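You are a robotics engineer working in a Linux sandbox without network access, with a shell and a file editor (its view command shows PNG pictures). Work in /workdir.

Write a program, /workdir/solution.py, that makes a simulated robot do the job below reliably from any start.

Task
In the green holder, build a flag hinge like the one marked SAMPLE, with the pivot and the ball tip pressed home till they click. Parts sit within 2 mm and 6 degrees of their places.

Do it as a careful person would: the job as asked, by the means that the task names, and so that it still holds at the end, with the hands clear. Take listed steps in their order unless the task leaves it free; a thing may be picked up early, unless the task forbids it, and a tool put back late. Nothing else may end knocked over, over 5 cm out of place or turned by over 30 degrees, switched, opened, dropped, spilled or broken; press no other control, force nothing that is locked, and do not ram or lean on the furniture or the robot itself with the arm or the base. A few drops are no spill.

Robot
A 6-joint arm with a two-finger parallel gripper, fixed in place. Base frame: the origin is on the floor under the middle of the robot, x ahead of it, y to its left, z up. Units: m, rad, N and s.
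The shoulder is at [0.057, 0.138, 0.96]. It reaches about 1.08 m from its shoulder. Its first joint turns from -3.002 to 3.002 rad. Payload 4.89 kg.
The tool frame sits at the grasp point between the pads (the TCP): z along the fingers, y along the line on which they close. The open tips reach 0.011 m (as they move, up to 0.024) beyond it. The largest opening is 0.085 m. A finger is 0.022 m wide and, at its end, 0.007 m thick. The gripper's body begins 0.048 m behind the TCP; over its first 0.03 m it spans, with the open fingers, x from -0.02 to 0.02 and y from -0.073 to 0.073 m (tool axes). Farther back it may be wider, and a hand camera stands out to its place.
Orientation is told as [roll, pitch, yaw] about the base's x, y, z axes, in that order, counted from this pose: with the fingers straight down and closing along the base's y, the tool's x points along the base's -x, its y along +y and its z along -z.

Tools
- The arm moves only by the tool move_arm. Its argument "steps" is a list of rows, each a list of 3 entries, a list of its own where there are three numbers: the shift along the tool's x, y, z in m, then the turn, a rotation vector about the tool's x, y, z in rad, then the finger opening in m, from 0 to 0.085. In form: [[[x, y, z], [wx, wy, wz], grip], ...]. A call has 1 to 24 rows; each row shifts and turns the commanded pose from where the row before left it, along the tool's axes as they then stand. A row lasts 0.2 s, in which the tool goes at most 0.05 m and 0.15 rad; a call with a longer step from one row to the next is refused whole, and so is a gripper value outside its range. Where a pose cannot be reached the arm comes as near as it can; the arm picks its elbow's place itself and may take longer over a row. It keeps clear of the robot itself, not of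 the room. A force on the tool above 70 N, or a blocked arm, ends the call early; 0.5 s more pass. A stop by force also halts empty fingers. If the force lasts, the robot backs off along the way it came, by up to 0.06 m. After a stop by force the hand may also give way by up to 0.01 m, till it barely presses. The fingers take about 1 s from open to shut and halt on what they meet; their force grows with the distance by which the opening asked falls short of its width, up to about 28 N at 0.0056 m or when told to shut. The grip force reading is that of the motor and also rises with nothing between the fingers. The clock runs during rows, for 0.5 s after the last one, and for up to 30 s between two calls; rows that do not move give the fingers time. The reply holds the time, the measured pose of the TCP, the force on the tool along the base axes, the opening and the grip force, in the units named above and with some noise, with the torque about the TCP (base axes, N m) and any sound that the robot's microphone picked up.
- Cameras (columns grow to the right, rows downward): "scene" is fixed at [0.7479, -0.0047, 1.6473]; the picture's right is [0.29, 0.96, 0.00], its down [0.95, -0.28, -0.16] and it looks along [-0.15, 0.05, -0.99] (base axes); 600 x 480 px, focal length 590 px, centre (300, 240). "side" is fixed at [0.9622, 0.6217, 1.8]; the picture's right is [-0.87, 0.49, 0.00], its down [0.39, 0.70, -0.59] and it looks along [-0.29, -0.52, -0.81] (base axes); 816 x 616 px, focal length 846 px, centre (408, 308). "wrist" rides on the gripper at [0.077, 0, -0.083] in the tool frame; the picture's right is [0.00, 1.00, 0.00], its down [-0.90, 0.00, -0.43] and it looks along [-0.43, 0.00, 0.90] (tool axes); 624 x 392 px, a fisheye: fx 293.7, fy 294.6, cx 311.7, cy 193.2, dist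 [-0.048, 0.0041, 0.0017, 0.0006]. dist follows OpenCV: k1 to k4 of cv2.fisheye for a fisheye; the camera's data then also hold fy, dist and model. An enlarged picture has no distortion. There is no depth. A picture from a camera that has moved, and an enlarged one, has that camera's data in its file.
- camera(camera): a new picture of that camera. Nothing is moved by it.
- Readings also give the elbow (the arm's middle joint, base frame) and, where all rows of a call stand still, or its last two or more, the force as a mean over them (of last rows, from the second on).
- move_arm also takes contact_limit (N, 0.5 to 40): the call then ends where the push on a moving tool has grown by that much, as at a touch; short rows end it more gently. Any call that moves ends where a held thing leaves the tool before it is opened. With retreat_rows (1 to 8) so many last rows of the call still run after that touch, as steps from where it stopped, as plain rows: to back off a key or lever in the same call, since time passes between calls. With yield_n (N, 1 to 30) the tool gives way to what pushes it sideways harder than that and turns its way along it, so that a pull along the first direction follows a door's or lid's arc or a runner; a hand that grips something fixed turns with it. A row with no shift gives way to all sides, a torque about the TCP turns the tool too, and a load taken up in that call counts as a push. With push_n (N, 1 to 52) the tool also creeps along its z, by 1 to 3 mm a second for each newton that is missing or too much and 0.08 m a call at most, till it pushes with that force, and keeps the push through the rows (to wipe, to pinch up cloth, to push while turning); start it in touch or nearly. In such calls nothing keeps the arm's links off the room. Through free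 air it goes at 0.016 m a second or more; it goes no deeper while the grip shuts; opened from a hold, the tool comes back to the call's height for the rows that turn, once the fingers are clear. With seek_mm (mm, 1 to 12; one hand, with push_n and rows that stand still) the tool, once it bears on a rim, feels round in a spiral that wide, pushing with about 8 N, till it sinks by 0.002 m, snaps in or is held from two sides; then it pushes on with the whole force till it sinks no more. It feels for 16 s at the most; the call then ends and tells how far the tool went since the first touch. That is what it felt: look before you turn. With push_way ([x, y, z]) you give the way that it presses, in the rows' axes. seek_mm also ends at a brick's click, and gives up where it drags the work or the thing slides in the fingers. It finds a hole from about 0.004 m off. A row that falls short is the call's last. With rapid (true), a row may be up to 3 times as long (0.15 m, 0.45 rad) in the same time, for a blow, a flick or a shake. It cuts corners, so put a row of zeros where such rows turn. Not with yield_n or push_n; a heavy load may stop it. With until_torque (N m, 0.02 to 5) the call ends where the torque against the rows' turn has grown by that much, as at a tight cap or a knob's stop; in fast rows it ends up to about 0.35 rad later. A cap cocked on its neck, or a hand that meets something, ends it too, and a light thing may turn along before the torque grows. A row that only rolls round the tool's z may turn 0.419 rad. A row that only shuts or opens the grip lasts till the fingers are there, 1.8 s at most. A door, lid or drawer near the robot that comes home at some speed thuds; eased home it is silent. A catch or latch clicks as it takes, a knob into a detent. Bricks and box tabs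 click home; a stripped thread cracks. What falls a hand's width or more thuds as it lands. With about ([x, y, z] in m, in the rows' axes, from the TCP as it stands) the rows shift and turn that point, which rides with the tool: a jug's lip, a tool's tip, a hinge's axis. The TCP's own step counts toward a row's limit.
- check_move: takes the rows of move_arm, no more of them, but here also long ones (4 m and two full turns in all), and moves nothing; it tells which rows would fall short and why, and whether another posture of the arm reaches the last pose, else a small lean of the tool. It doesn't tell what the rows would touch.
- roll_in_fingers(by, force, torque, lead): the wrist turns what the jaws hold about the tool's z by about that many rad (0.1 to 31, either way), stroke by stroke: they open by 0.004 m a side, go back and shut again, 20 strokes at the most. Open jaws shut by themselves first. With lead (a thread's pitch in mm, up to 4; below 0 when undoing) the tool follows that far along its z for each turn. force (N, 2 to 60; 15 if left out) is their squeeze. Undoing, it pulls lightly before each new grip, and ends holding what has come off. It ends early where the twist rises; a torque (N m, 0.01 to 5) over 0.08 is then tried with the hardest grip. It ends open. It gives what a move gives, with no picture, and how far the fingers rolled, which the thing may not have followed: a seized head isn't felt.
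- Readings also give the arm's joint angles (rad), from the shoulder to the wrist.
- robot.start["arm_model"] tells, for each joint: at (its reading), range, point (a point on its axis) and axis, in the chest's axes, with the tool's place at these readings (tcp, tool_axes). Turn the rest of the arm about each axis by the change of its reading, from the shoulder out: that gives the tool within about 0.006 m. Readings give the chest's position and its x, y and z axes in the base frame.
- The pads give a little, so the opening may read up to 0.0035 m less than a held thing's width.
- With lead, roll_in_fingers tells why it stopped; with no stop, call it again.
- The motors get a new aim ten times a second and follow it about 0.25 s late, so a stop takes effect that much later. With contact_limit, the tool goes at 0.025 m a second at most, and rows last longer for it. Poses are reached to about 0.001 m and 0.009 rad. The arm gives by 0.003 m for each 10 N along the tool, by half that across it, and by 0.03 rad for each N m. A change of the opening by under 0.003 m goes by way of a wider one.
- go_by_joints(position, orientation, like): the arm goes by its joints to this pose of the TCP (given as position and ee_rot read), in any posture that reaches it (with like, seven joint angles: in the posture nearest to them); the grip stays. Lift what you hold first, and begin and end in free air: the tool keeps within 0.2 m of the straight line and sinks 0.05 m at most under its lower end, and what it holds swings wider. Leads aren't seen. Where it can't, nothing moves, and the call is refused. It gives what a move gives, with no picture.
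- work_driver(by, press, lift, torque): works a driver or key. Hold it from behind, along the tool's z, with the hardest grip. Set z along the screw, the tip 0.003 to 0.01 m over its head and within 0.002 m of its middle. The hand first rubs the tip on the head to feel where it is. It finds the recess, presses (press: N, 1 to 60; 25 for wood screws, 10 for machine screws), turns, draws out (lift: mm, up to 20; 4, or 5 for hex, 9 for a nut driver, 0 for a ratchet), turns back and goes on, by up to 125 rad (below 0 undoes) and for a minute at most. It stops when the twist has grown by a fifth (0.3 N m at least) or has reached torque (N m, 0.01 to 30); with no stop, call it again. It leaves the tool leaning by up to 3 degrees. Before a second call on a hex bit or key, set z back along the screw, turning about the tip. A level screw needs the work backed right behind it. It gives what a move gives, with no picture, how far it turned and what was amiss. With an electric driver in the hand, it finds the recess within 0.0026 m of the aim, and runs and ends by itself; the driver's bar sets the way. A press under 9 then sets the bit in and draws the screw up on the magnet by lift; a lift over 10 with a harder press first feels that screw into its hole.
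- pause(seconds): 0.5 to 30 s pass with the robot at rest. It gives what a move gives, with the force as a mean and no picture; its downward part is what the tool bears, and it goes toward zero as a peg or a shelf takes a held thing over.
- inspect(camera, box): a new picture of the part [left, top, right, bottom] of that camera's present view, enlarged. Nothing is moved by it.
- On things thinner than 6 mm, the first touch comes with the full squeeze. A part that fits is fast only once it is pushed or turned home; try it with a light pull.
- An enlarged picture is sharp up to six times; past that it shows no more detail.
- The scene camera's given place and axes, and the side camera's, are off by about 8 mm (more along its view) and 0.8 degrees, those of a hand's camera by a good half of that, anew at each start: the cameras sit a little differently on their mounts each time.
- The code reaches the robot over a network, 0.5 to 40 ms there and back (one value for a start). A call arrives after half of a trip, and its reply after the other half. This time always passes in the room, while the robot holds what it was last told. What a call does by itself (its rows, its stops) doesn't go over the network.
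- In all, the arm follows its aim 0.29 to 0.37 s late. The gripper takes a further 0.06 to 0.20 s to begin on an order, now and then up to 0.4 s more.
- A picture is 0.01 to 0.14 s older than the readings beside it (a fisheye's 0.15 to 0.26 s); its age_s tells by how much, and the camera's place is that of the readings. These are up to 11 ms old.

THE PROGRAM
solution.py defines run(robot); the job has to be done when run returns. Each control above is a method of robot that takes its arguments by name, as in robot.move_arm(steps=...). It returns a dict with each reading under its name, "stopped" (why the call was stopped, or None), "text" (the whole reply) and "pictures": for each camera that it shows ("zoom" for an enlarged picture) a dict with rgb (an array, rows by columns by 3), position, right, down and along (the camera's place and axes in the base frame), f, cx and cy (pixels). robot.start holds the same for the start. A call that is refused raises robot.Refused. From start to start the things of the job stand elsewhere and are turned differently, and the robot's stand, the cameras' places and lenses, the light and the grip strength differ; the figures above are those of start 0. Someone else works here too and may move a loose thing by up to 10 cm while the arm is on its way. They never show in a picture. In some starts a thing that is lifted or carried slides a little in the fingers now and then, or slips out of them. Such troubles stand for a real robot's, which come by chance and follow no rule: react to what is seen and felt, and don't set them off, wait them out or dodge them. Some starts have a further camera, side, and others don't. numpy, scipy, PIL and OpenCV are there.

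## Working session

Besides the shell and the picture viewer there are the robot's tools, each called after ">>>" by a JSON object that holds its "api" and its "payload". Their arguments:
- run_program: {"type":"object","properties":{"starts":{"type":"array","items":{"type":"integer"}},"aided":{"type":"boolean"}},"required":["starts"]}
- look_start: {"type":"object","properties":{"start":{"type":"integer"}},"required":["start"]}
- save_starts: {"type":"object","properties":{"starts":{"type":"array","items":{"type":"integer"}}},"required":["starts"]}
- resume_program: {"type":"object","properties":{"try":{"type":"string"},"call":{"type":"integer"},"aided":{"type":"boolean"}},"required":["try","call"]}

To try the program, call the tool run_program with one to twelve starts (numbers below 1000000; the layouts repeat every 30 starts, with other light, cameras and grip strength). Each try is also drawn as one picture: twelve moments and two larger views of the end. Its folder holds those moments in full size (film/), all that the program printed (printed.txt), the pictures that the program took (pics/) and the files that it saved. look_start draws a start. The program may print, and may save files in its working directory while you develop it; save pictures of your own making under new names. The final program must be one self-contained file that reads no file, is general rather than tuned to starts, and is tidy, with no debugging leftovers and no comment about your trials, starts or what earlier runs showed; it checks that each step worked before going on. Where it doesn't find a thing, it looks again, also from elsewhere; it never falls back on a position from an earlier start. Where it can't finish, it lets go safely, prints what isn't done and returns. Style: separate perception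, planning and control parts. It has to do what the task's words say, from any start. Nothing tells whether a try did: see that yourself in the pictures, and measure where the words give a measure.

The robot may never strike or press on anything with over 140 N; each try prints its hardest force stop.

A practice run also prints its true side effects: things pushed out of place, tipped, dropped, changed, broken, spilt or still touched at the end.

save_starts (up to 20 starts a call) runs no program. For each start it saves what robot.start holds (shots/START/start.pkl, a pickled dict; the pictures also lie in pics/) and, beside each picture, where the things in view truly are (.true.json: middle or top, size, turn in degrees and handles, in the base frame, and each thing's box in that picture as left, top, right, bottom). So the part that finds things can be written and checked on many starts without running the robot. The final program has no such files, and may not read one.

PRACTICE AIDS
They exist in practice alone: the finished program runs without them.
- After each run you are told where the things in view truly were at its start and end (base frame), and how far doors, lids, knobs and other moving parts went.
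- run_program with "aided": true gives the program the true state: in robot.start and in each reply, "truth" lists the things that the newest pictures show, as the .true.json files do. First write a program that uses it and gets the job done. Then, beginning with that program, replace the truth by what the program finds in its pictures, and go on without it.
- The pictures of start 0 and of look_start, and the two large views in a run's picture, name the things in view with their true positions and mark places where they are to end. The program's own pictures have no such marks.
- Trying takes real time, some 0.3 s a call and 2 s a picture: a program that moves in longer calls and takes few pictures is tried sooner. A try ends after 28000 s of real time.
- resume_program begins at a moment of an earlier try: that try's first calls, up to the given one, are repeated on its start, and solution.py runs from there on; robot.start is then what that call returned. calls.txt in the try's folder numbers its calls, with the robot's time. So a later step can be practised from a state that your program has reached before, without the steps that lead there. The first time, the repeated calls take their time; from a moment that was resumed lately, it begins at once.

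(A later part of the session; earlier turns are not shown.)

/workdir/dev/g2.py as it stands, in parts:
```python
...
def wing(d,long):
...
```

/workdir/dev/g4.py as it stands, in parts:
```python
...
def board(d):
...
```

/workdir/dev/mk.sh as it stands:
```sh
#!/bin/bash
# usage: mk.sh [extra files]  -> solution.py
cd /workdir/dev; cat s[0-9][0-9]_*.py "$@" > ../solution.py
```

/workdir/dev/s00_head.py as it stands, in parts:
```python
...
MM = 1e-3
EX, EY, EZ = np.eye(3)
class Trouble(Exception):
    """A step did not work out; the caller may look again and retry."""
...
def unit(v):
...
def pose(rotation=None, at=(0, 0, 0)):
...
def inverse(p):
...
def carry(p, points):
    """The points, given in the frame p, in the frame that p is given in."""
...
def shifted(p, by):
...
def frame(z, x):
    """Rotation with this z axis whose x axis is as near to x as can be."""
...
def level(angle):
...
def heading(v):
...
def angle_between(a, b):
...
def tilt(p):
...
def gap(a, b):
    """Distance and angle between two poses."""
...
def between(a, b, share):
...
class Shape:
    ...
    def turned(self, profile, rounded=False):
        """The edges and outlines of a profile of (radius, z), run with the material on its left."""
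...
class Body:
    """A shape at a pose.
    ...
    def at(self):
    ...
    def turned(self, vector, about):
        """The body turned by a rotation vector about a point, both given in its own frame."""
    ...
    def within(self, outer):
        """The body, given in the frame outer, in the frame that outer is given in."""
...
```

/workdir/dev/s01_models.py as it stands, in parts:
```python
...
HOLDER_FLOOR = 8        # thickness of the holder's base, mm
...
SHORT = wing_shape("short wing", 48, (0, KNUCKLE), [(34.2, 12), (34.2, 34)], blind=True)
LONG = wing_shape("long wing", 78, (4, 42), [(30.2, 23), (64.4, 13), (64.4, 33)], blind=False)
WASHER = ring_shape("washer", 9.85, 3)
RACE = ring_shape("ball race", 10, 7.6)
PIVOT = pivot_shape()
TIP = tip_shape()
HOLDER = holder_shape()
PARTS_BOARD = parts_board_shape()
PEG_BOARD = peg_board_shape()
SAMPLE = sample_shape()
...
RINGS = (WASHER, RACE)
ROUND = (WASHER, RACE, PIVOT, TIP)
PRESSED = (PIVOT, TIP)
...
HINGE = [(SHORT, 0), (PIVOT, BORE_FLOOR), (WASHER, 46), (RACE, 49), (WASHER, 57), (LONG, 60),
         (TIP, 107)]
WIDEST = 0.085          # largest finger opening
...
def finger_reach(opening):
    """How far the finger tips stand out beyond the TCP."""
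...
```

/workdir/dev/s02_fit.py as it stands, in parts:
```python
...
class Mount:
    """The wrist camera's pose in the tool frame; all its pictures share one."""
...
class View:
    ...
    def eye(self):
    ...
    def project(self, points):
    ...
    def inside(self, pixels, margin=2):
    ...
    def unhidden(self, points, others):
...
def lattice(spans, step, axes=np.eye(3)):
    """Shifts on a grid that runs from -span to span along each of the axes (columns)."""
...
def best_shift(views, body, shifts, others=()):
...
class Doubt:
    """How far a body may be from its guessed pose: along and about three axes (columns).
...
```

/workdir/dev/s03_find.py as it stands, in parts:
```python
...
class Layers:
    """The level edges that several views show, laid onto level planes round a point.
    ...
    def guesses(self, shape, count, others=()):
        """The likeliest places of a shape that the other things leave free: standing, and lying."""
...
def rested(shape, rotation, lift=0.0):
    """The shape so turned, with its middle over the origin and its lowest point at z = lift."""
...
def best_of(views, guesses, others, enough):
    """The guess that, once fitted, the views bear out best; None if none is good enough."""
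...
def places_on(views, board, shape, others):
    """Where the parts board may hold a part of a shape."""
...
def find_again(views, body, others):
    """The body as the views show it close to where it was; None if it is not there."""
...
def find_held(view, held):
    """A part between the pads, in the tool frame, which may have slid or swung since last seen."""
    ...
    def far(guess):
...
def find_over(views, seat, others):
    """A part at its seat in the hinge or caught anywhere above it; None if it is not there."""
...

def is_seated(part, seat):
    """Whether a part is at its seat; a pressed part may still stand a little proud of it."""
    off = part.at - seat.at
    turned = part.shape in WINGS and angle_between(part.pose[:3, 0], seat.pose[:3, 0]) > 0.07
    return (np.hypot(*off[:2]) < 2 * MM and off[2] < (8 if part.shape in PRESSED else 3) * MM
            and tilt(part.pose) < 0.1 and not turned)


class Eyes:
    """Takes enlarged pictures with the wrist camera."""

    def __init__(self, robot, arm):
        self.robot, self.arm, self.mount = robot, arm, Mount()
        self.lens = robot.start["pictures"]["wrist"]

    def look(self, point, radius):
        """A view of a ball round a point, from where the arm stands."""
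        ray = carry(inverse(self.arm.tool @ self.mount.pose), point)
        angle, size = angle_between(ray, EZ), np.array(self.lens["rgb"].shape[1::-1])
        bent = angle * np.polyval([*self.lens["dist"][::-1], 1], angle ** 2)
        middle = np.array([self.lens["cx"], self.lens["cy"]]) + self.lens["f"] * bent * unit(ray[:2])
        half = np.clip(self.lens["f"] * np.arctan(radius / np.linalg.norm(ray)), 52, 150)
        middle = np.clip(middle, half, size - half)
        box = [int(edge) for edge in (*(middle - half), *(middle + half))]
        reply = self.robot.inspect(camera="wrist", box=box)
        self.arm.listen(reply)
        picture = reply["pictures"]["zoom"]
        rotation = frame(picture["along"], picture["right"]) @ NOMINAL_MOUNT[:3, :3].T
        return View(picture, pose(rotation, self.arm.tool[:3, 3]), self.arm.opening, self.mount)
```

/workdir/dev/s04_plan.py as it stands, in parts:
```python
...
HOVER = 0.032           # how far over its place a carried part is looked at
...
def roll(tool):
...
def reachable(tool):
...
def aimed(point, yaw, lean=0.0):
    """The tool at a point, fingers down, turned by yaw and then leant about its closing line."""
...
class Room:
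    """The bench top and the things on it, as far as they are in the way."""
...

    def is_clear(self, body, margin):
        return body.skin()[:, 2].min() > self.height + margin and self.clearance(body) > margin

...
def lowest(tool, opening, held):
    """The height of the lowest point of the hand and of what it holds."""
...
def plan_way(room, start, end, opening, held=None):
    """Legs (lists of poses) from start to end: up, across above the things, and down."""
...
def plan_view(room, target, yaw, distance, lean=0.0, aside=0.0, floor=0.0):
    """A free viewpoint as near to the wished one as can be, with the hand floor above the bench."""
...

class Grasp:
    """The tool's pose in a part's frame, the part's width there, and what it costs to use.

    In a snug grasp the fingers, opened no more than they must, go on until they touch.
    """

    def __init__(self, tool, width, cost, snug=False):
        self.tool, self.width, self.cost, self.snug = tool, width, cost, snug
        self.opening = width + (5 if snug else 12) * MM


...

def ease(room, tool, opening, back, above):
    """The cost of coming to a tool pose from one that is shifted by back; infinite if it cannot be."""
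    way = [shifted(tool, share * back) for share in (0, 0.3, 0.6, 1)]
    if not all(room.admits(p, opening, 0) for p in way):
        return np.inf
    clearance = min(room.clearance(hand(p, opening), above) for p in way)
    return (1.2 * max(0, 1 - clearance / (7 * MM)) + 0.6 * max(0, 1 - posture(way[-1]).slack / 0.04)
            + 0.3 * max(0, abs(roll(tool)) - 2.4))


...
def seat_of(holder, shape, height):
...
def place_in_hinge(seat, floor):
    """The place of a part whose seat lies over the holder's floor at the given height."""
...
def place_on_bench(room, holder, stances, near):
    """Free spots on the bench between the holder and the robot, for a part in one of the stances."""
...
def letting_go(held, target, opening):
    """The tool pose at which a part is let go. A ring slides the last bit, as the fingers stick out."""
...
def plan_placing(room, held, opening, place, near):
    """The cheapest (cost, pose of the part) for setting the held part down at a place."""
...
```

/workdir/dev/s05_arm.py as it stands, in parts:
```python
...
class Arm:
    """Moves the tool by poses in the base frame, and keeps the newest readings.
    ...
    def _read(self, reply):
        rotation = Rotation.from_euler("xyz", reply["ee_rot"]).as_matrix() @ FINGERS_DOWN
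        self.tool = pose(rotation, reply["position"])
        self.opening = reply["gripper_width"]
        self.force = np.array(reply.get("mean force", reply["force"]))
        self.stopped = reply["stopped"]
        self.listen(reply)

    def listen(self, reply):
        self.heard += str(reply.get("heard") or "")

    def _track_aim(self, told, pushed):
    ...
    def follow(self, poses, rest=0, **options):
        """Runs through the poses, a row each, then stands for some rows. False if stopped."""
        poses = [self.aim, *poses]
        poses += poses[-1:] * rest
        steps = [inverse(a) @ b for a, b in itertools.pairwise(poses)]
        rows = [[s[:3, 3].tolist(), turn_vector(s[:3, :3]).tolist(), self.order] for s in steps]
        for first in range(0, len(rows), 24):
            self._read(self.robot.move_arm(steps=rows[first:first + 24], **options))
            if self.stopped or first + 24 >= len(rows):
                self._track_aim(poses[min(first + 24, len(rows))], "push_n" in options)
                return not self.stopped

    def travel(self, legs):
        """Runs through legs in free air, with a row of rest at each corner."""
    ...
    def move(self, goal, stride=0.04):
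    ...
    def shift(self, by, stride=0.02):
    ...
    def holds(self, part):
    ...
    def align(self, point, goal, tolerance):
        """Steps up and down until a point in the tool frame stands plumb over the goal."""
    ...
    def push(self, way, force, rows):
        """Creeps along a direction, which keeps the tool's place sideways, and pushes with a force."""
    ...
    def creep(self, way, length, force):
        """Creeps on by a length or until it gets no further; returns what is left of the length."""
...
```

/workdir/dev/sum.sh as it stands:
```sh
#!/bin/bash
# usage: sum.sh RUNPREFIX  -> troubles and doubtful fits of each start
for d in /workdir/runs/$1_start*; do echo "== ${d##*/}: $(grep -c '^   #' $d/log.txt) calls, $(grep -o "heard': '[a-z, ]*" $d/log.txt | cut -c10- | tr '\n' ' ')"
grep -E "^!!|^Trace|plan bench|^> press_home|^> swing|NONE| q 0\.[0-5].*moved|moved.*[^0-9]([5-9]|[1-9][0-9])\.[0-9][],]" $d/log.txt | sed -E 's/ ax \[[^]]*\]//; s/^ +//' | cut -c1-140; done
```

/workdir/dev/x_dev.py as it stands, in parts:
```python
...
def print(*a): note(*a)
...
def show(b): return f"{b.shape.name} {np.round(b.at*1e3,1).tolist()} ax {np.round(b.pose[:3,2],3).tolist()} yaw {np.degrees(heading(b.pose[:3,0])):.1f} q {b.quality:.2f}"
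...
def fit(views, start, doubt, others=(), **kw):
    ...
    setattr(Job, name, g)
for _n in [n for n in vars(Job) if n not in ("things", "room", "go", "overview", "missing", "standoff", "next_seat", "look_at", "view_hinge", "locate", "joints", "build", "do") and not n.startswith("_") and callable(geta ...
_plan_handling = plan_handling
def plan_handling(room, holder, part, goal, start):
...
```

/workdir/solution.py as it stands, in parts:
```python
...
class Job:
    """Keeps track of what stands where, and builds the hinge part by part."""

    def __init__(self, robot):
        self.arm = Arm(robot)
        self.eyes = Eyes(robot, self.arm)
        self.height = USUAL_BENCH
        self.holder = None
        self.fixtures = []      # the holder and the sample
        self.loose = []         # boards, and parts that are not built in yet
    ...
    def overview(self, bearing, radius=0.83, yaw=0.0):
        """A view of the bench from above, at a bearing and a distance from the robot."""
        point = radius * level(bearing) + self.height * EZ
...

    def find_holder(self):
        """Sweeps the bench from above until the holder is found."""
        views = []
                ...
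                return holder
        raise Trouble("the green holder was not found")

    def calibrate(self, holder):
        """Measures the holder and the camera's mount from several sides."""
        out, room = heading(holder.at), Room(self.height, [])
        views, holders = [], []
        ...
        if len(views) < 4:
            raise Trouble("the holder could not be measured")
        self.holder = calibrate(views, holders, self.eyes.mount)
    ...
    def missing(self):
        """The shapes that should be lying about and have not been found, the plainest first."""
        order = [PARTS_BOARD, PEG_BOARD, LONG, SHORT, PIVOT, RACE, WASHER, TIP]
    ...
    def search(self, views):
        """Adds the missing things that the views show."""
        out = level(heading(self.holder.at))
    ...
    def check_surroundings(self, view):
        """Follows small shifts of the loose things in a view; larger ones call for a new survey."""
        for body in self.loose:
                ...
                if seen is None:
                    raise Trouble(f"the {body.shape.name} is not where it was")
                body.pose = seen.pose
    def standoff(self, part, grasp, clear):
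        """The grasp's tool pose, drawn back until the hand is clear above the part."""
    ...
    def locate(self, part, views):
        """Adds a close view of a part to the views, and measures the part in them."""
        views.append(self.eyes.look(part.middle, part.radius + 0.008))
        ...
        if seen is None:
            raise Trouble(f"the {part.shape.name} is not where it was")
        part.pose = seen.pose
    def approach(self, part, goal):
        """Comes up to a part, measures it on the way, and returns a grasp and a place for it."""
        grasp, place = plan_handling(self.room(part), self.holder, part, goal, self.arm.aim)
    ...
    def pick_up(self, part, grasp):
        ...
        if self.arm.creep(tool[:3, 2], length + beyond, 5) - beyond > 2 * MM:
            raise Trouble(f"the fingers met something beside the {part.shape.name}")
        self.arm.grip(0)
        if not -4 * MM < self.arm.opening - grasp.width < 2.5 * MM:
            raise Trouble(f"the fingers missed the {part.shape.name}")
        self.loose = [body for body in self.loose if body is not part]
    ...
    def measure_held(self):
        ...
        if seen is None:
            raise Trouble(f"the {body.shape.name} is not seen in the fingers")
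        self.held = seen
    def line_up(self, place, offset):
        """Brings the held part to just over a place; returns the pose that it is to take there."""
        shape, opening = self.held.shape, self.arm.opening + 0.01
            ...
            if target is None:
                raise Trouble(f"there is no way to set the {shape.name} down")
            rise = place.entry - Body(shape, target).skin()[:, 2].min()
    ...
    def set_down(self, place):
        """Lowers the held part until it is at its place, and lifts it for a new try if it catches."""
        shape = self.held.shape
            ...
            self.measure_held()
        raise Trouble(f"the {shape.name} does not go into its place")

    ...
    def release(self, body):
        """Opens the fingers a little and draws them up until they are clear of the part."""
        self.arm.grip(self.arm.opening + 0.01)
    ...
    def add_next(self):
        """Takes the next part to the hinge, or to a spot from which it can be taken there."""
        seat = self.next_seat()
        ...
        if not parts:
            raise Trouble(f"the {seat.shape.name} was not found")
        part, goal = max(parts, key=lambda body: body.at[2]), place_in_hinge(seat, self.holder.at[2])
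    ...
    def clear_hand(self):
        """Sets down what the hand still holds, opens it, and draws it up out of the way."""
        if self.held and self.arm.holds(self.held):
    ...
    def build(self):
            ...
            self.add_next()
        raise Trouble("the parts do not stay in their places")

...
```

View /workdir/pics/a.png

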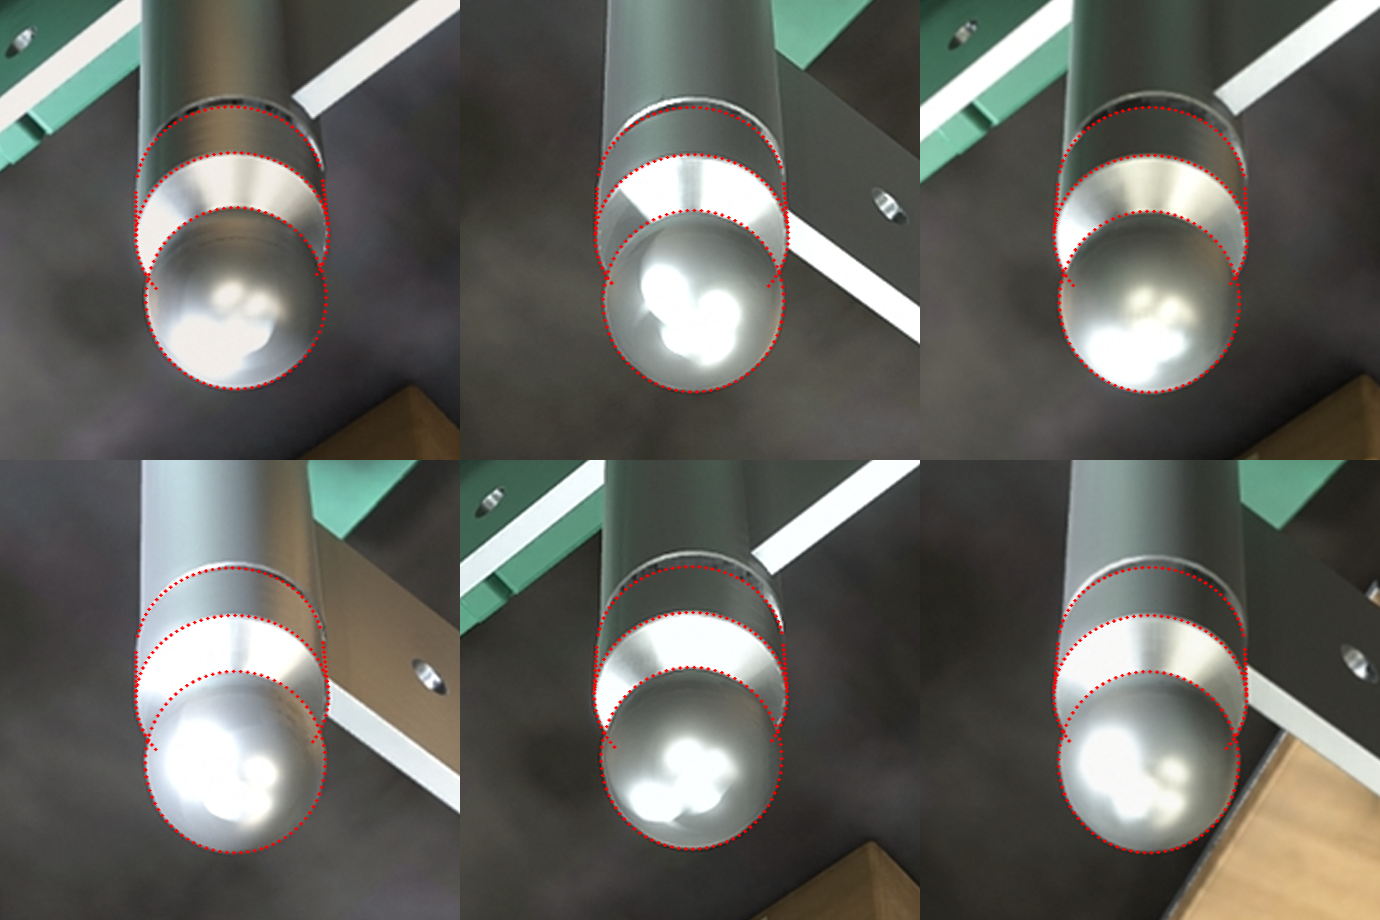

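```bash
cd /workdir/dev; cp s06_job.py old_job.txt; cat > s06_job.py <<'E'

# ======================================================================================
# The job
# ======================================================================================

USUAL_BENCH = 0.75      # where the search for the bench top begins
ATTEMPTS = 16           # how often the bench is looked over anew after a mishap
SWEEPS = ((0.83, 0.38), (0.72, 0.38), (0.87, 0.3))     # distance from the robot, height of the hand
LEAF_TOLERANCE = np.radians(2.5)


class Job:
    """Keeps track of what stands where, and builds the hinge part by part."""

    def __init__(self, robot):
        self.arm = Arm(robot)
        self.eyes = Eyes(robot, self.arm)
        self.height = USUAL_BENCH
        self.holder = None
        self.fixtures = []      # the holder and the sample
        self.loose = []         # boards, and parts that are not built in yet
        self.built = []         # the hinge so far, from the bottom up
        self.held = None        # the part in the hand, in the tool frame
        self.felt = False       # whether the next part was felt to go into its place
        self.surveys = 0

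    def things(self, without=None):
        return [body for body in (*self.fixtures, *self.loose, *self.built) if body is not without]

    def room(self, without=None):
        return Room(self.height, self.things(without))

    def go(self, tool):
        self.arm.travel(plan_way(self.room(), self.arm.aim, tool, self.arm.opening, self.held))

    def rise_to(self, height):
        """Lifts the hand, with what it holds, to a height above the bench."""
        self.arm.rise(self.height + height - lowest(self.arm.tool, self.arm.opening, self.held))

    def look_at(self, point, radius, yaw, lean):
        self.go(plan_view(self.room(), point, yaw, 0.22, lean, floor=0.1))
        return self.eyes.look(point, radius)

    # ---- finding things ----

    def overview(self, bearing, distance, height):
        """A view of the bench from above, at a bearing and a distance from the robot."""
        point = distance * level(bearing) + self.height * EZ
        self.go(aimed(point - 0.07 * level(bearing) + height * EZ, bearing))
        return self.eyes.look(point, 0.225)

    def find_holder(self, distance, height):
        """Sweeps the bench from above until the holder is found."""
        views = []
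        for bearing in (0, -0.25, 0.25, 0.5, -0.5, 0.75, -0.75, 1.0, -1.0, 1.25, -1.25):
            views.append(self.overview(bearing, distance, height))
            layers = Layers(views[-3:], 0.85 * level(bearing) + self.height * EZ, 0.35)
            holder = best_of(views, layers.guesses(HOLDER, 3), [], 0.4)
            if holder and len(views) > 1:
                return holder
        raise Trouble("the green holder was not found")

    def calibrate(self, holder):
        """Measures the holder and the camera's mount from several sides."""
        out, room = heading(holder.at), Room(self.height, [])
        views, holders = [], []
        for yaw, lean, aside in ((0, -0.3, 0), (0, 0.3, 0.25), (1.3, 0, -0.3), (2.4, -0.2, 0.2),
                                 (-1.3, 0, 0.3), (-2.4, -0.2, -0.2)):
            self.go(plan_view(room, holder.middle, out + yaw, 0.3, lean, aside, floor=0.18))
            view = self.eyes.look(holder.middle, 0.07)
            guess = best_shift([view], holder, lattice((0.02, 0.02, 0.008), 1.3 * MM, view.eye[:3, :3]))
            seen = fit([view], guess, Doubt(0.01, 0.03))
            if seen.quality > 0.45:
                views.append(view)
                holders.append(seen)
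        if len(views) < 4:
            raise Trouble("the holder could not be measured")
        self.holder = calibrate(views, holders, self.eyes.mount)
        self.height = self.holder.at[2] - HOLDER_FLOOR * MM
        self.fixtures = [self.holder]

    def missing(self):
        """The shapes that should be lying about and have not been found, the plainest first."""
        order = [PARTS_BOARD, PEG_BOARD, LONG, SHORT, PIVOT, RACE, WASHER, TIP]
        shapes = [PARTS_BOARD, PEG_BOARD, *(shape for shape, _ in HINGE[len(self.built):])]
        for body in self.loose:
            shapes.remove(body.shape)
        return sorted(shapes, key=order.index)

    def search(self, views):
        """Adds the missing things that the views show."""
        out = level(heading(self.holder.at))
        spread = np.abs(self.holder.pose[:2, :2]) @ [0.58, 0.3]
        layers = Layers(views, np.array([*(self.holder.at - 0.06 * out)[:2], self.height]), spread)
        if len(self.fixtures) == 1:
            sample = best_of(views, layers.guesses(SAMPLE, 6), self.fixtures, 0.4)
            self.fixtures += [sample] if sample else []
        for shape in self.missing():
            others = self.things()
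            usual = [place for board in self.loose if board.shape is PARTS_BOARD
                     for place in places_on(views, board, shape, others)]
            found = (best_of(views, usual, others, 0.5)
                     or best_of(views, layers.guesses(shape, 8, others), others, 0.55 if shape in ROUND else 0.42))
            self.loose += [found] if found else []

    def take_stock(self):
        """Looks over the bench until the boards and the loose parts are all found."""
        out, views = heading(self.holder.at), []
        for distance, height in SWEEPS:
            self.surveys += 1
            bearings = out + np.array([-0.56, -0.33, -0.11, 0.11, 0.33]) + 0.11 * (self.surveys % 2 == 0)
            if heading(self.arm.tool[:3, 3]) > out:
                bearings = bearings[::-1]
            views += [self.overview(bearing, distance, height) for bearing in bearings]
            self.search(views)
            if not self.missing():
                break

    # ---- checking the hinge ----

    def next_seat(self):
        return seat_of(self.holder, *HINGE[len(self.built)])

    def look_over(self, seat):
        """The part that is at or over a seat in the hinge, in two slanted views; else None."""
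        out = heading(self.holder.pose[:3, 1] * np.sign(self.holder.pose[:3, 1] @ self.holder.at))
        sides = (0.7, -0.7) if self.arm.tool[:3, 1] @ level(out) < 0 else (-0.7, 0.7)
        views = [self.look_at(seat.middle + 0.02 * EZ, seat.radius + 0.04, out + side, -0.25) for side in sides]
        return find_over(views, seat, [body for body in (*self.fixtures, *self.built)
                                       if gap(body.pose, seat.pose)[0] > 0 or body.shape is not seat.shape])

    def has_clicked(self):
        """Whether one snap joint more has been heard to take than the hinge has so far."""
        return self.arm.clicks > sum(body.shape in PRESSED for body in self.built)

    def review(self):
        """Looks whether the next part is in the hinge, and presses it home if it needs that.

        A part that is caught over its seat counts as loose again.
        """
        seat = self.next_seat()
        seen = self.look_over(seat)
        done = seen and is_over(seen, seat, 3 * MM)
        if seat.shape in PRESSED:
            if seen and is_over(seen, seat, 8 * MM) and not self.has_clicked():
                self.press_home(seen)
                seen = self.look_over(seat)
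            done = self.has_clicked() or (seen and is_over(seen, seat, 2 * MM))
        if done:
            self.built.append(seat)
        elif seen:
            self.loose.append(seen)
        self.felt = self.felt and not done and not seen

    def true_up(self):
        """Sees to it that the long wing's leaf lies opposite the short one."""
        index = [shape for shape, _ in HINGE].index(LONG)
        seat = seat_of(self.holder, *HINGE[index])
        for _ in range(4):
            seen = self.look_over(seat)
            if seen is None:
                raise Trouble("the long wing is not seen in the hinge")
            if angle_between(seen.pose[:3, 0], seat.pose[:3, 0]) < LEAF_TOLERANCE:
                self.built[index] = seat
                return
            self.built[index] = Body(LONG, pose(frame(EZ, seen.pose[:3, 0]), seat.at))
            self.swing(self.built[index], seat)
            self.built[index] = seat
        raise Trouble("the long wing does not stay opposite the short one")

    # ---- picking up ----

    def check_surroundings(self, view):
        """Follows small shifts of the loose things in a view; larger ones call for a new survey."""
        for body in self.loose:
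            skin = body.skin()
            if np.mean(view.inside(view.project(skin)) & view.unhidden(skin, ())) > 0.7:
                seen = find_again([view], body, self.things(without=body))
                if seen is None:
                    raise Trouble(f"the {body.shape.name} is not where it was")
                if np.hypot(*(seen.middle - body.middle)[:2]) > 2.5 * MM:
                    body.pose = shifted(seen.pose, (body.middle - seen.middle) * EZ)

    def locate(self, part, views):
        """Adds a close view of a part to the views, and measures the part in them."""
        views.append(self.eyes.look(part.middle, part.radius + 0.008))
        seen = find_again(views, part, self.things(without=part))
        if seen is None:
            raise Trouble(f"the {part.shape.name} is not where it was")
        part.pose = seen.pose

    def approach(self, part, goal):
        """Comes up to a part, measures it on the way, and returns a grasp and a place for it."""
        grasp, place = plan_handling(self.room(part), self.holder, part, goal, self.arm.aim)
        planned_for, views = part.pose, []
        self.arm.order = grasp.opening + 0.02
        self.go(standoff(part, grasp, 0.08))
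        self.check_surroundings(self.eyes.look(part.middle, 0.1))
        self.locate(part, views)
        distance, angle = gap(part.pose, planned_for)
        if grasp.snug or distance > 4 * MM or angle > 0.15:
            grasp, place = plan_handling(self.room(part), self.holder, part, goal, self.arm.aim)
            self.arm.order = grasp.opening + 0.02
        self.go(standoff(part, grasp, 0.012))
        self.locate(part, views)
        return grasp, place

    def pick_up(self, part, grasp):
        """Takes hold of a part and lifts it off whatever it sits on."""
        self.arm.order = grasp.opening
        tool, before = part.pose @ grasp.tool, standoff(part, grasp, 0.004)
        self.arm.move(before)
        tips = finger_reach(grasp.opening) * EZ
        self.arm.align(tips, carry(before, tips), (0.45 if grasp.snug else 0.7) * MM)
        length, beyond = (tool[:3, 3] - self.arm.tool[:3, 3]) @ tool[:3, 2], 2.5 * MM * grasp.snug
        if self.arm.creep(tool[:3, 2], length + beyond, 5) - beyond > 2 * MM:
            raise Trouble(f"the fingers met something beside the {part.shape.name}")
        self.arm.grip(0)
        if not -4 * MM < self.arm.opening - grasp.width < 2.5 * MM:
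            raise Trouble(f"the fingers missed the {part.shape.name}")
        self.loose = [body for body in self.loose if body is not part]
        self.held = part.within(inverse(self.arm.tool))
        self.arm.shift(max(self.room().top(part.at) + 0.012 - part.at[2], 0.035) * EZ, 0.01)

    # ---- setting down ----

    def measure_held(self):
        body = self.held.within(self.arm.tool)
        seen = find_held(self.eyes.look(body.middle, body.radius + 0.02), self.held)
        if seen is None:
            raise Trouble(f"the {body.shape.name} is not seen in the fingers")
        self.held = seen

    def line_up(self, place, offset, measured):
        """Brings the held part to just over a place; returns the pose that it is to take there."""
        shape, opening = self.held.shape, self.arm.opening + 0.01
        for attempt in range(5):
            _, target = plan_placing(self.room(), self.held, opening, place, self.arm.aim)
            if target is None:
                break
            rise = place.entry - Body(shape, target).skin()[:, 2].min()
            hover = shifted(target, (rise + HOVER) * EZ) @ inverse(self.held.pose)
            distance, angle = gap(self.arm.tool, hover)
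            if (measured or attempt) and distance < 0.012 and angle < 0.12:
                over = shifted(target, (rise + 0.004) * EZ + offset)
                self.arm.move(over @ inverse(self.held.pose))
                self.arm.align(self.held.at, over[:3, 3], (0.35 if shape is SHORT else 0.5) * MM)
                return target
            self.go(hover)
            self.measure_held()
        raise Trouble(f"there is no way to set the {shape.name} down")

    def set_down(self, place):
        """Lowers the held part until it is at its place, and lifts it for a new try if it catches."""
        shape = self.held.shape
        for attempt, nudge in enumerate((0, 0, 1.2, -1.2, 2.2, -2.2)):
            offset = nudge * MM * unit(self.arm.tool[:3, 0] * [1, 1, 0])
            if shape is SHORT:
                offset = (nudge / 3 - 0.6) * MM * self.holder.pose[:3, 0]
            target = self.line_up(place, offset, measured=attempt > 0)
            start = self.arm.tool[2, 3]
            length = start - letting_go(self.held, target, self.arm.opening + 0.01)[2, 3]
            beyond = 0 if shape in RINGS else 4 * MM
            left = self.arm.creep(-EZ, length + beyond, 5) - beyond
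            if left < (8 if shape in PRESSED else 2) * MM:
                return Body(shape, target)
            self.arm.shift((start + HOVER - 0.004 - self.arm.tool[2, 3]) * EZ, 0.01)
            self.measure_held()
        raise Trouble(f"the {shape.name} does not go into its place")

    def press(self, forces):
        """Pushes down, ever harder, until a little after the click or until the fingers slide on."""
        start = self.arm.tool[2, 3]
        for force in forces:
            clicked = self.has_clicked()
            self.arm.push(-EZ, force, 6)
            if clicked or self.arm.tool[2, 3] < start - 9 * MM:
                break
        self.arm.push(-EZ, 2, 4)

    def press_home(self, part):
        """Presses on top of a part in the hinge with the shut fingers."""
        top = np.array([*self.holder.at[:2], part.skin()[:, 2].max()])
        tips = finger_reach(0) * EZ
        self.arm.order = 0
        self.go(aimed(top + 0.025 * EZ + tips, heading(top)))
        self.arm.align(tips, top + 0.015 * EZ, 0.6 * MM)
        if self.arm.creep(-EZ, self.arm.tool[2, 3] - tips[2] - top[2] + 4 * MM, 5) > MM:
            self.press((10, 15, 20, 25, 30, 30))
        self.arm.rise(0.03)
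        self.arm.grip(0.03)

    def swing(self, wing, seat):
        """Takes the long wing's leaf between the fingers and turns it about the pivot to its seat."""
        grip = min((aimed(LEAF_GRIP * MM + finger_reach(0) * EZ, yaw) for yaw in (0, np.pi)),
                   key=lambda tool: abs(roll(seat.pose @ tool)))
        self.arm.order = 0.024
        self.go(shifted(wing.pose @ grip, 0.05 * EZ))
        if self.arm.creep(-EZ, 0.05, 5) > 3 * MM:
            raise Trouble("the fingers met something beside the long wing's leaf")
        self.arm.grip(0.006)
        self.arm.travel([[between(wing.pose, seat.pose, share) @ grip for share in np.linspace(0, 1, 12)]])
        self.arm.grip(0.016)
        self.arm.shift(0.05 * EZ)

    def release(self, body):
        """Opens the fingers a little and draws them up until they are clear of the part."""
        self.arm.grip(self.arm.opening + 0.01)
        self.held = None
        top = max(body.skin()[:, 2].max(), self.room().top(body.at))
        self.arm.shift(max(top + 0.012 - lowest(self.arm.tool, self.arm.opening, None), 0.02) * EZ)

    def add_next(self):
        """Takes the next part to the hinge, or to a spot from which it can be taken there."""
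        seat = self.next_seat()
        if self.felt and seat.shape in self.missing():
            self.felt = False       # it went in, and it is nowhere else
            self.built.append(seat)
            return
        parts = [body for body in self.loose if body.shape is seat.shape]
        if not parts:
            raise Trouble(f"the {seat.shape.name} was not found")
        part, goal = max(parts, key=lambda body: body.at[2]), place_in_hinge(seat, self.holder.at[2])
        grasp, place = self.approach(part, goal)
        self.pick_up(part, grasp)
        placed = self.set_down(place)
        self.felt = place is goal
        if self.felt and seat.shape in PRESSED:
            self.press((8, 12, 15, 15))
        self.release(placed)
        if place is not goal:
            self.loose.append(placed)
            return
        self.review()
        if self.felt:
            raise Trouble(f"the {seat.shape.name} is not seen in the hinge")

    # ---- the whole ----

    def clear_hand(self):
        """Sets down what the hand still holds, opens it, and draws it up out of the way."""
        if self.held and self.arm.holds(self.held):
            try:
                self.rise_to(0.14)
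                stance = rested(self.held.shape, np.eye(3))
                spot = place_on_bench(self.room(), self.holder, [stance], self.arm.tool[:3, 3])
                self.release(self.set_down(spot))
            except Trouble:
                self.arm.creep(-EZ, 0.2, 5)
        self.held = None
        self.arm.grip(max(self.arm.opening + 0.01, 0.03))
        self.rise_to(0.14)

    def take_bearings(self, attempt):
        """Frees the hand and finds out where everything is now."""
        self.clear_hand()
        self.loose = []
        if self.holder is None:
            self.arm.grip(WIDEST)
            self.calibrate(self.find_holder(*SWEEPS[attempt % len(SWEEPS)]))
        elif len(self.built) < len(HINGE):
            self.review()
        if len(self.built) < len(HINGE):
            self.take_stock()

    def build(self):
        for _ in range(3 * len(HINGE)):
            if len(self.built) == len(HINGE):
                self.true_up()
                return
            self.add_next()
        raise Trouble("the parts do not stay in their places")

    def do(self):
        """Builds the hinge, looking anew after each mishap; returns whether it is finished."""
        for attempt in range(ATTEMPTS):
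            try:
                self.take_bearings(attempt)
                self.build()
                return True
            except Trouble as trouble:
                print(f"Mishap: {trouble}.")
        return False

    def withdraw(self):
        try:
            self.clear_hand()
            self.rise_to(0.25)
        except Trouble as trouble:
            print(f"The hand could not be drawn back: {trouble}.")


def run(robot):
    job = Job(robot)
    finished = job.do()
    job.withdraw()
    if finished:
        print("The hinge is built.")
    else:
        left = [shape.name for shape, _ in HINGE[len(job.built):]]
        print("Not done:", "fitting the " + ", ".join(left) if left else "the check of the long wing's leaf")
E
python - <<'E'
s=open('/workdir/dev/s03_find.py').read()
i=s.index("def is_seated"); j=s.index("class Eyes")
s=s[:i]+'''def is_over(part, seat, height):
    """Whether a part stands upright on the axis of its seat, less than a height above it."""
    off = part.at - seat.at
    return np.hypot(*off[:2]) < 2 * MM and off[2] < height and tilt(part.pose) < 0.1


'''+s[j:]
s=s.replace('''        self.robot, self.arm, self.mount = robot, arm, Mount()
''','''        self.arm, self.mount = arm, Mount()
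''')
s=s.replace('''        reply = self.robot.inspect(camera="wrist", box=box)
        self.arm.listen(reply)
        picture = reply["pictures"]["zoom"]
''','''        picture = self.arm.call("inspect", camera="wrist", box=box)["pictures"]["zoom"]
''')
open('/workdir/dev/s03_find.py','w').write(s)
s=open('/workdir/dev/s05_arm.py').read()
s=s.replace('''        self.listen(reply)

    def listen(self, reply):
        self.heard += str(reply.get("heard") or "")
''','''
    def call(self, control, **arguments):
        """Calls one of the robot's controls, and notes what was heard meanwhile."""
        try:
            reply = getattr(self.robot, control)(**arguments)
        except self.robot.Refused as refusal:
            raise Trouble(f"the robot refused a call: {refusal}") from refusal
        self.heard += str(reply.get("heard") or "")
        return reply
''')
s=s.replace("self.robot.move_arm(steps=rows",'self.call("move_arm", steps=rows')
open('/workdir/dev/s05_arm.py','w').write(s)
s=open('/workdir/dev/s04_plan.py').read()
s=s.replace('''    def is_clear(self, body, margin):''','''    def top(self, point):
        """The height of what stands close round a point."""
        near = np.linalg.norm((self.points - point)[:, :2], axis=1) < 0.018
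        return float(self.points[near, 2].max(initial=self.height))

    def is_clear(self, body, margin):''')
s=s.replace('''def ease(room''','''def standoff(part, grasp, clear):
    """The grasp's tool pose, drawn back until the hand is clear above the part."""
    tool = part.pose @ grasp.tool
    back = (part.skin()[:, 2].max() + clear - lowest(tool, grasp.opening, None)) / -tool[2, 2]
    while back > 0 and not reachable(shifted(tool, -back * tool[:3, 2])):
        back -= 0.01
    return shifted(tool, -back * tool[:3, 2])


def ease(room''')
s=s.replace('''

class Grasp:''','''
# Where the finger tips take the long wing's leaf to turn it, in the wing's frame, mm.
LEAF_GRIP = np.array([60, 0, 30])


class Grasp:''')
open('/workdir/dev/s04_plan.py','w').write(s)
s=open('/workdir/dev/x_dev.py').read()
s=s.replace('"overview", "missing", "standoff", "next_seat", "look_at", "view_hinge", "locate", "joints",','"overview", "missing", "rise_to", "next_seat", "look_at", "look_over", "locate", "has_clicked",')
open('/workdir/dev/x_dev.py','w').write(s)
E
cat > x_t1.py <<'E'

# dev experiment: after the job, press on the tip again, and turn the leaf off and back
_do = Job.do
def _do2(s):
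    ok = _do(s)
    if ok:
        seat = s.built.pop(); s.arm.heard += "pop"
        s.press_home(s.look_over(seat)); s.look_over(seat); s.built.append(seat)
        w = s.built[5]; off = w.turned(0.3 * EZ, np.zeros(3)); s.swing(w, off); s.built[5] = off
        s.true_up()
    return ok
Job.do = _do2
E
./mk.sh x_dev.py x_t1.py; cd ..; python -c "import solution"
```

```text
(no output)
```

>>> {"api": "run_program", "payload": {"starts": [5,1]}}

```text
start 5: the program ran to its end; ended at 599 s after 292 calls; force stops 0; side effects: none; picture: runs/016_start5/film.png
truly, at the start (base frame, m): short hinge wing middle [0.87, -0.114, 0.783], turned -76.0 degrees; brass washer middle [0.826, 0.278, 0.771], turned -79.0 degrees; black ball race middle [0.834, 0.232, 0.774], turned -79.0 degrees; brass washer middle [0.843, 0.187, 0.771], turned -79.0 degrees; long hinge wing middle [0.701, -0.151, 0.772], turned -154.0 degrees; stepped pivot middle [0.876, 0.276, 0.812], turned -79.0 degrees; ball tip middle [0.888, 0.212, 0.775], turned -79.0 degrees; parts board middle [0.844, -0.125, 0.768], turned -102.0 degrees
truly, at the end (base frame, m): short hinge wing middle [0.86, 0.015, 0.781], turned -90.0 degrees; brass washer middle [0.86, 0.034, 0.816], turned -108.0 degrees; black ball race middle [0.86, 0.034, 0.811], turned -78.0 degrees; brass washer middle [0.86, 0.034, 0.805], turned -85.0 degrees; long hinge wing middle [0.859, 0.069, 0.84], turned 91.0 degrees; stepped pivot middle [0.86, 0.035, 0.823], turned -91.0 degrees; ball tip middle [0.86, 0.035, 0.88], turned -98.0 degrees; parts board middle [0.844, -0.125, 0.768], turned -102.0 degrees; parts board middle [0.856, 0.237, 0.772], turned -79.0 degrees; raking hook middle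 [1.24, 0.179, 0.937], turned -87.0 degrees
truly, parts that move: press ram slides from 0 (shut) to 86 (open) mm: -0 at the start, -0 to -0 on the way, -0 at the end
The hinge is built.

start 1: the program ran to its end; ended at 642 s after 316 calls; force stops 0; side effects: none; picture: runs/016_start1/film.png
truly, at the start (base frame, m): short hinge wing middle [0.866, -0.048, 0.778], turned 12.0 degrees; brass washer middle [0.797, 0.2, 0.771], turned -123.0 degrees; black ball race middle [0.772, 0.161, 0.774], turned -123.0 degrees; brass washer middle [0.747, 0.123, 0.771], turned -123.0 degrees; long hinge wing middle [0.924, -0.278, 0.772], turned -166.0 degrees; stepped pivot middle [0.832, 0.164, 0.812], turned -123.0 degrees; ball tip middle [0.796, 0.109, 0.775], turned -123.0 degrees; parts board middle [0.79, 0.149, 0.772], turned -123.0 degrees
truly, at the end (base frame, m): short hinge wing middle [0.91, 0.016, 0.781], turned -90.0 degrees; brass washer middle [0.91, 0.035, 0.816], turned -133.0 degrees; black ball race middle [0.91, 0.035, 0.811], turned -123.0 degrees; brass washer middle [0.91, 0.035, 0.805], turned -129.0 degrees; long hinge wing middle [0.909, 0.069, 0.84], turned 92.0 degrees; stepped pivot middle [0.91, 0.035, 0.823], turned -137.0 degrees; ball tip middle [0.91, 0.035, 0.88], turned -31.0 degrees; parts board middle [0.79, 0.149, 0.772], turned -123.0 degrees; parts board middle [0.87, -0.155, 0.768], turned -90.0 degrees; raking hook middle [1.29, 0.179, 0.937], turned -87.0 degrees
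truly, parts that move: press ram slides from 0 (shut) to 86 (open) mm: -0 at the start, -0 to -0 on the way, -0 at the end; hinge's free leaf turns from 178 (shut) to 0 (open) degrees: -0 at the start, -0 to -0 on the way, -0 at the end
The hinge is built.
```

```bash
cd /workdir; dev/sum.sh 016; for s in 5 1; do grep -o "rss [0-9]*" runs/016_start$s/log.txt | sort -k2 -n | tail -1; done; awk '/^> set_down/{n=NR} {l[NR]=$0} END{for(i=n;i<=NR;i++) print l[i]}' runs/016_start1/log.txt | grep -v " view " | cut -c1-150 | tail -n +8
```

```text
== 016_start1: 316 calls, snap thud snap 
!! the arm was stopped on its way: stopped in row 11: the held thing left the tool; the commanded pose is now the measured one
find_over [52, 53] NONE ball tip [909.2, 35.1, 853.7] yaw -84.5 q 0.42 moved [-0.5, 0.4, -10.9] 6deg
> press_home ball tip [909.9, 35.1, 864.8] yaw -87.0 q 0.92
> swing long wing [909.8, 34.8, 817.6] yaw 90.0 q 0.00 long wing [909.8, 34.8, 817.6] ax [-0.0, -0.001, 1.0] yaw 107.2 q 0.00
> swing long wing [909.8, 34.8, 817.6] yaw 105.3 q 0.00 long wing [909.8, 34.8, 817.6] ax [-0.0, -0.001, 1.0] yaw 90.0 q 0.00
== 016_start5: 292 calls, snap snap 
find_again [13]  short wing [865.8, -96.2, 754.8] yaw -75.5 q 0.82 moved [0.7, -1.1, -5.9] 1deg
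> press_home ball tip [859.8, 34.3, 865.4] yaw -84.8 q 0.81
> swing long wing [859.9, 34.6, 817.6] yaw 90.2 q 0.00 long wing [859.9, 34.6, 817.6] ax [0.0, 0.002, 1.0] yaw 107.3 q 0.00
> swing long wing [859.9, 34.6, 817.6] yaw 105.9 q 0.00 long wing [859.9, 34.6, 817.6] ax [0.0, 0.002, 1.0] yaw 90.2 q 0.00
rss 194
rss 185
> measure_held
      find_held [63]  ball tip [909.2, 35.4, 906.1] ax [-0.003, -0.003, 1.0] yaw 150.0 q 0.87 moved [-0.2, -0.4, 0.0] 0deg
   #248 t501.4 [4]  p[897.6, 17.8, 893.8] F[0.33, 0.08, -0.54] w0.0201 g33.8  
   #249 t502.9 [4]  p[898.1, 16.8, 896.4] F[-0.07, 0.05, -0.4] w0.0201 g33.5  
   #250 t505.1 [8] push_n=5 p[898.3, 16.5, 887.4] F[-0.11, -0.18, 1.82] w0.0201 g33.5  
   #251 t506.6 [4] push_n=5 p[898.8, 16.7, 886.7] F[-0.1, -0.23, 3.34] w0.0201 g34.0  
   #252 t507.8 [3] push_n=5 p[898.7, 16.4, 886.4] F[-0.7, -0.36, 3.69] w0.0201 g34.1  
> press
   #253 t509.7 [6] push_n=8 p[898.4, 16.4, 885.4] F[-0.29, -0.38, 6.54] w0.0201 g34.0  
   #254 t511.5 [6] push_n=12 p[897.9, 16.1, 881.5] F[-0.75, -0.11, 8.21] w0.0201 g33.7  {'heard': 'snap'}
   #255 t513.4 [6] push_n=15 p[898.2, 15.9, 880.4] F[-0.73, 0.18, 12.77] w0.0201 g34.1  
   #256 t514.8 [4] push_n=2 p[898.2, 16.4, 880.7] F[-0.38, -0.24, 4.86] w0.0201 g34.1  
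> release ball tip [909.8, 34.7, 864.6] ax [-0.0, -0.001, 1.0] yaw 150.0 q 0.00
   #257 t516.6 [4]  p[898.1, 16.4, 879.7] F[-0.12, -0.13, 0.32] w0.03 g0.1  
   #258 t518.5 [6]  p[897.1, 18.3, 935.8] F[0.28, -0.06, 0.46] w0.03 g0.0  
> review
   #259 t521.5 [11]  p[885.4, 13.8, 1018.7] F[-0.09, -0.08, 0.2] w0.03 g0.1  
   #261 t526.0 [18]  p[886.3, 55.1, 1018.3] F[0.15, 0.09, -0.11] w0.03 g0.0  
      find_over [64, 65]  ball tip [909.8, 35.2, 865.3] ax [-0.005, 0.0, 1.0] yaw -85.0 q 0.89 moved [0.0, 0.5, 0.7] 5deg
< add_next 7s
> true_up
   #263 t528.1 [5]  p[886.1, 88.3, 976.8] F[-0.01, 0.48, -0.19] w0.03 g0.0  
   #265 t532.6 [18]  p[884.5, 48.4, 982.1] F[-0.48, -0.12, 0.14] w0.03 g0.2  
      find_over [66, 67]  long wing [909.7, 34.8, 817.6] ax [-0.002, 0.012, 1.0] yaw 89.6 q 0.74 moved [-0.1, 0.1, -0.0] 1deg
< true_up 4s
   #267 t537.9 [5]  p[885.6, 16.1, 1017.1] F[0.06, -0.26, 0.3] w0.03 g0.0  
   #269 t542.4 [18]  p[886.9, 53.2, 1018.2] F[0.09, -0.38, -0.01] w0.03 g0.0  
      find_over [68, 69]  ball tip [909.9, 35.1, 864.8] ax [-0.005, 0.001, 1.0] yaw -87.0 q 0.92 moved [0.1, 0.4, 0.2] 3deg
> press_home ball tip [909.9, 35.1, 864.8] ax [-0.005, 0.001, 1.0] yaw -87.0 q 0.92
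   #271 t545.8 [11]  p[907.4, 34.3, 944.8] F[-0.01, 0.21, -0.1] w0.0 g27.9  
   #272 t547.2 [4]  p[909.7, 35.4, 936.6] F[0.14, 0.07, -0.25] w0.0 g27.3  
   #273 t549.5 [8] push_n=5 p[909.4, 34.7, 919.6] F[0.0, -0.18, -0.05] w0.0 g27.6  
   #274 t550.5 [2] push_n=2.5 p[909.5, 34.6, 919.1] F[0.06, 0.16, 1.87] w0.0 g24.3  
   #275 t551.6 [2] push_n=2.5 p[909.5, 34.8, 919.0] F[0.24, 0.05, 2.42] w0.0 g24.4  
> press
   #276 t553.4 [6] push_n=10 p[910.2, 34.7, 918.7] F[-0.34, -0.06, 8.74] w0.0 g24.0  
   #277 t555.3 [6] push_n=15 p[910.5, 35.0, 918.6] F[-0.72, 0.13, 14.26] w0.0 g24.3  
   #278 t557.1 [6] push_n=20 p[910.2, 35.3, 918.6] F[-0.24, 0.26, 18.68] w0.0 g24.1  
   #279 t559.0 [6] push_n=25 p[910.2, 34.9, 918.5] F[-0.04, 0.49, 23.42] w0.0 g23.8  
   #280 t560.8 [6] push_n=30 p[911.0, 35.0, 918.3] F[-0.29, 0.64, 29.18] w0.0 g23.8  
   #281 t562.7 [6] push_n=30 p[910.9, 35.0, 918.3] F[-0.49, 0.67, 30.1] w0.0 g23.8  
   #282 t564.1 [4] push_n=2 p[910.0, 35.0, 918.6] F[0.04, 0.06, 10.26] w0.0 g24.3  
   #283 t565.8 [5]  p[911.3, 35.2, 946.7] F[-0.37, -0.17, 0.32] w0.0 g27.3  
   #284 t567.6 [4]  p[911.3, 35.2, 946.7] F[0.07, 0.03, -0.06] w0.03 g0.0  
   #285 t570.5 [11]  p[884.4, 13.3, 1018.6] F[-0.01, 0.0, 0.38] w0.03 g0.1  
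   #287 t575.1 [18]  p[885.6, 55.3, 1018.0] F[-0.09, 0.02, 0.19] w0.03 g0.1  
      find_over [70, 71]  ball tip [909.9, 35.1, 864.8] ax [0.014, 0.005, 1.0] yaw -89.1 q 0.92 moved [0.1, 0.4, 0.2] 1deg
> swing long wing [909.8, 34.8, 817.6] ax [-0.0, -0.001, 1.0] yaw 90.0 q 0.00 long wing [909.8, 34.8, 817.6] ax [-0.0, -0.001, 1.0] yaw 107.2 q 0.00
   #289 t578.7 [12]  p[909.2, 94.8, 921.2] F[-0.11, -0.08, -0.28] w0.0241 g0.0  
   #290 t583.4 [20] push_n=5 p[909.0, 94.5, 878.8] F[0.05, -0.05, -0.07] w0.0241 g0.0  
   #291 t584.4 [2] push_n=5 p[909.0, 94.5, 874.9] F[0.09, 0.04, -0.05] w0.0241 g0.1  
   #292 t585.4 [2] push_n=2.5 p[909.1, 94.7, 872.9] F[-0.09, 0.09, -0.05] w0.0241 g0.1  
   #293 t586.5 [2] push_n=2.5 p[909.1, 94.5, 870.6] F[-0.02, 0.21, -0.18] w0.0241 g0.1  
   #294 t588.1 [4]  p[909.1, 94.5, 870.6] F[0.05, 0.03, -0.23] w0.0061 g0.1  
   #295 t591.8 [15]  p[893.3, 93.4, 872.8] F[0.16, -0.03, 0.07] w0.0061 g0.1  
   #296 t593.4 [4]  p[893.3, 93.4, 872.8] F[0.11, 0.02, -0.09] w0.0163 g0.1  
   #297 t595.3 [6]  p[893.3, 92.7, 922.8] F[-0.3, 0.01, 0.26] w0.0163 g0.1  
> true_up
   #298 t598.0 [10]  p[883.7, 87.9, 978.8] F[0.56, -0.12, 0.28] w0.0163 g0.1  
   #300 t602.5 [18]  p[885.3, 49.0, 978.3] F[-0.15, 0.07, -0.23] w0.0163 g0.0  
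      find_over [72, 73]  long wing [910.1, 34.8, 818.2] ax [-0.012, 0.009, 1.0] yaw 105.3 q 0.76 moved [0.3, 0.0, 0.6] 15deg
> swing long wing [909.8, 34.8, 817.6] ax [0.0, 0.0, 1.0] yaw 105.3 q 0.00 long wing [909.8, 34.8, 817.6] ax [-0.0, -0.001, 1.0] yaw 90.0 q 0.00
   #302 t610.8 [22]  p[893.7, 93.3, 920.8] F[-0.13, 0.33, 0.04] w0.024 g0.1  
   #303 t615.5 [20] push_n=5 p[893.6, 93.3, 879.3] F[0.09, 0.03, 0.02] w0.024 g0.1  
   #304 t616.5 [2] push_n=5 p[894.0, 93.1, 874.5] F[0.0, 0.06, 0.02] w0.024 g0.1  
   #305 t617.6 [2] push_n=2.5 p[894.0, 93.2, 872.7] F[0.13, 0.41, -0.01] w0.024 g0.0  
   #306 t618.6 [2] push_n=2.5 p[894.0, 93.2, 870.4] F[-0.02, 0.09, 0.03] w0.024 g0.1  
   #307 t620.5 [4]  p[894.0, 93.2, 870.4] F[0.06, -0.06, 0.03] w0.006 g0.0  
   #308 t624.1 [15]  p[909.3, 95.3, 871.0] F[-0.2, 0.19, 0.04] w0.006 g0.1  
   #309 t625.8 [4]  p[909.3, 95.3, 871.0] F[0.17, -0.01, -0.19] w0.016 g0.0  
   #310 t627.6 [6]  p[909.5, 94.2, 922.1] F[-0.14, 0.13, 0.19] w0.016 g0.1  
   #311 t630.7 [12]  p[885.6, 88.5, 979.8] F[0.16, -0.17, 0.21] w0.016 g0.0  
   #313 t635.2 [18]  p[885.5, 49.2, 978.8] F[-0.28, 0.04, 0.08] w0.016 g0.0  
      find_over [74, 75]  long wing [909.6, 34.7, 817.4] ax [0.005, 0.011, 1.0] yaw 91.6 q 0.73 moved [-0.1, -0.1, -0.2] 2deg
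< true_up 7s
> withdraw
> clear_hand
   #315 t640.0 [4]  p[885.5, 49.3, 978.8] F[-0.07, 0.04, 0.07] w0.0302 g0.0  
   #316 t641.9 [6]  p[884.8, 49.9, 1025.3] F[0.17, -0.16, -0.19] w0.0302 g0.0  
The hinge is built.
```

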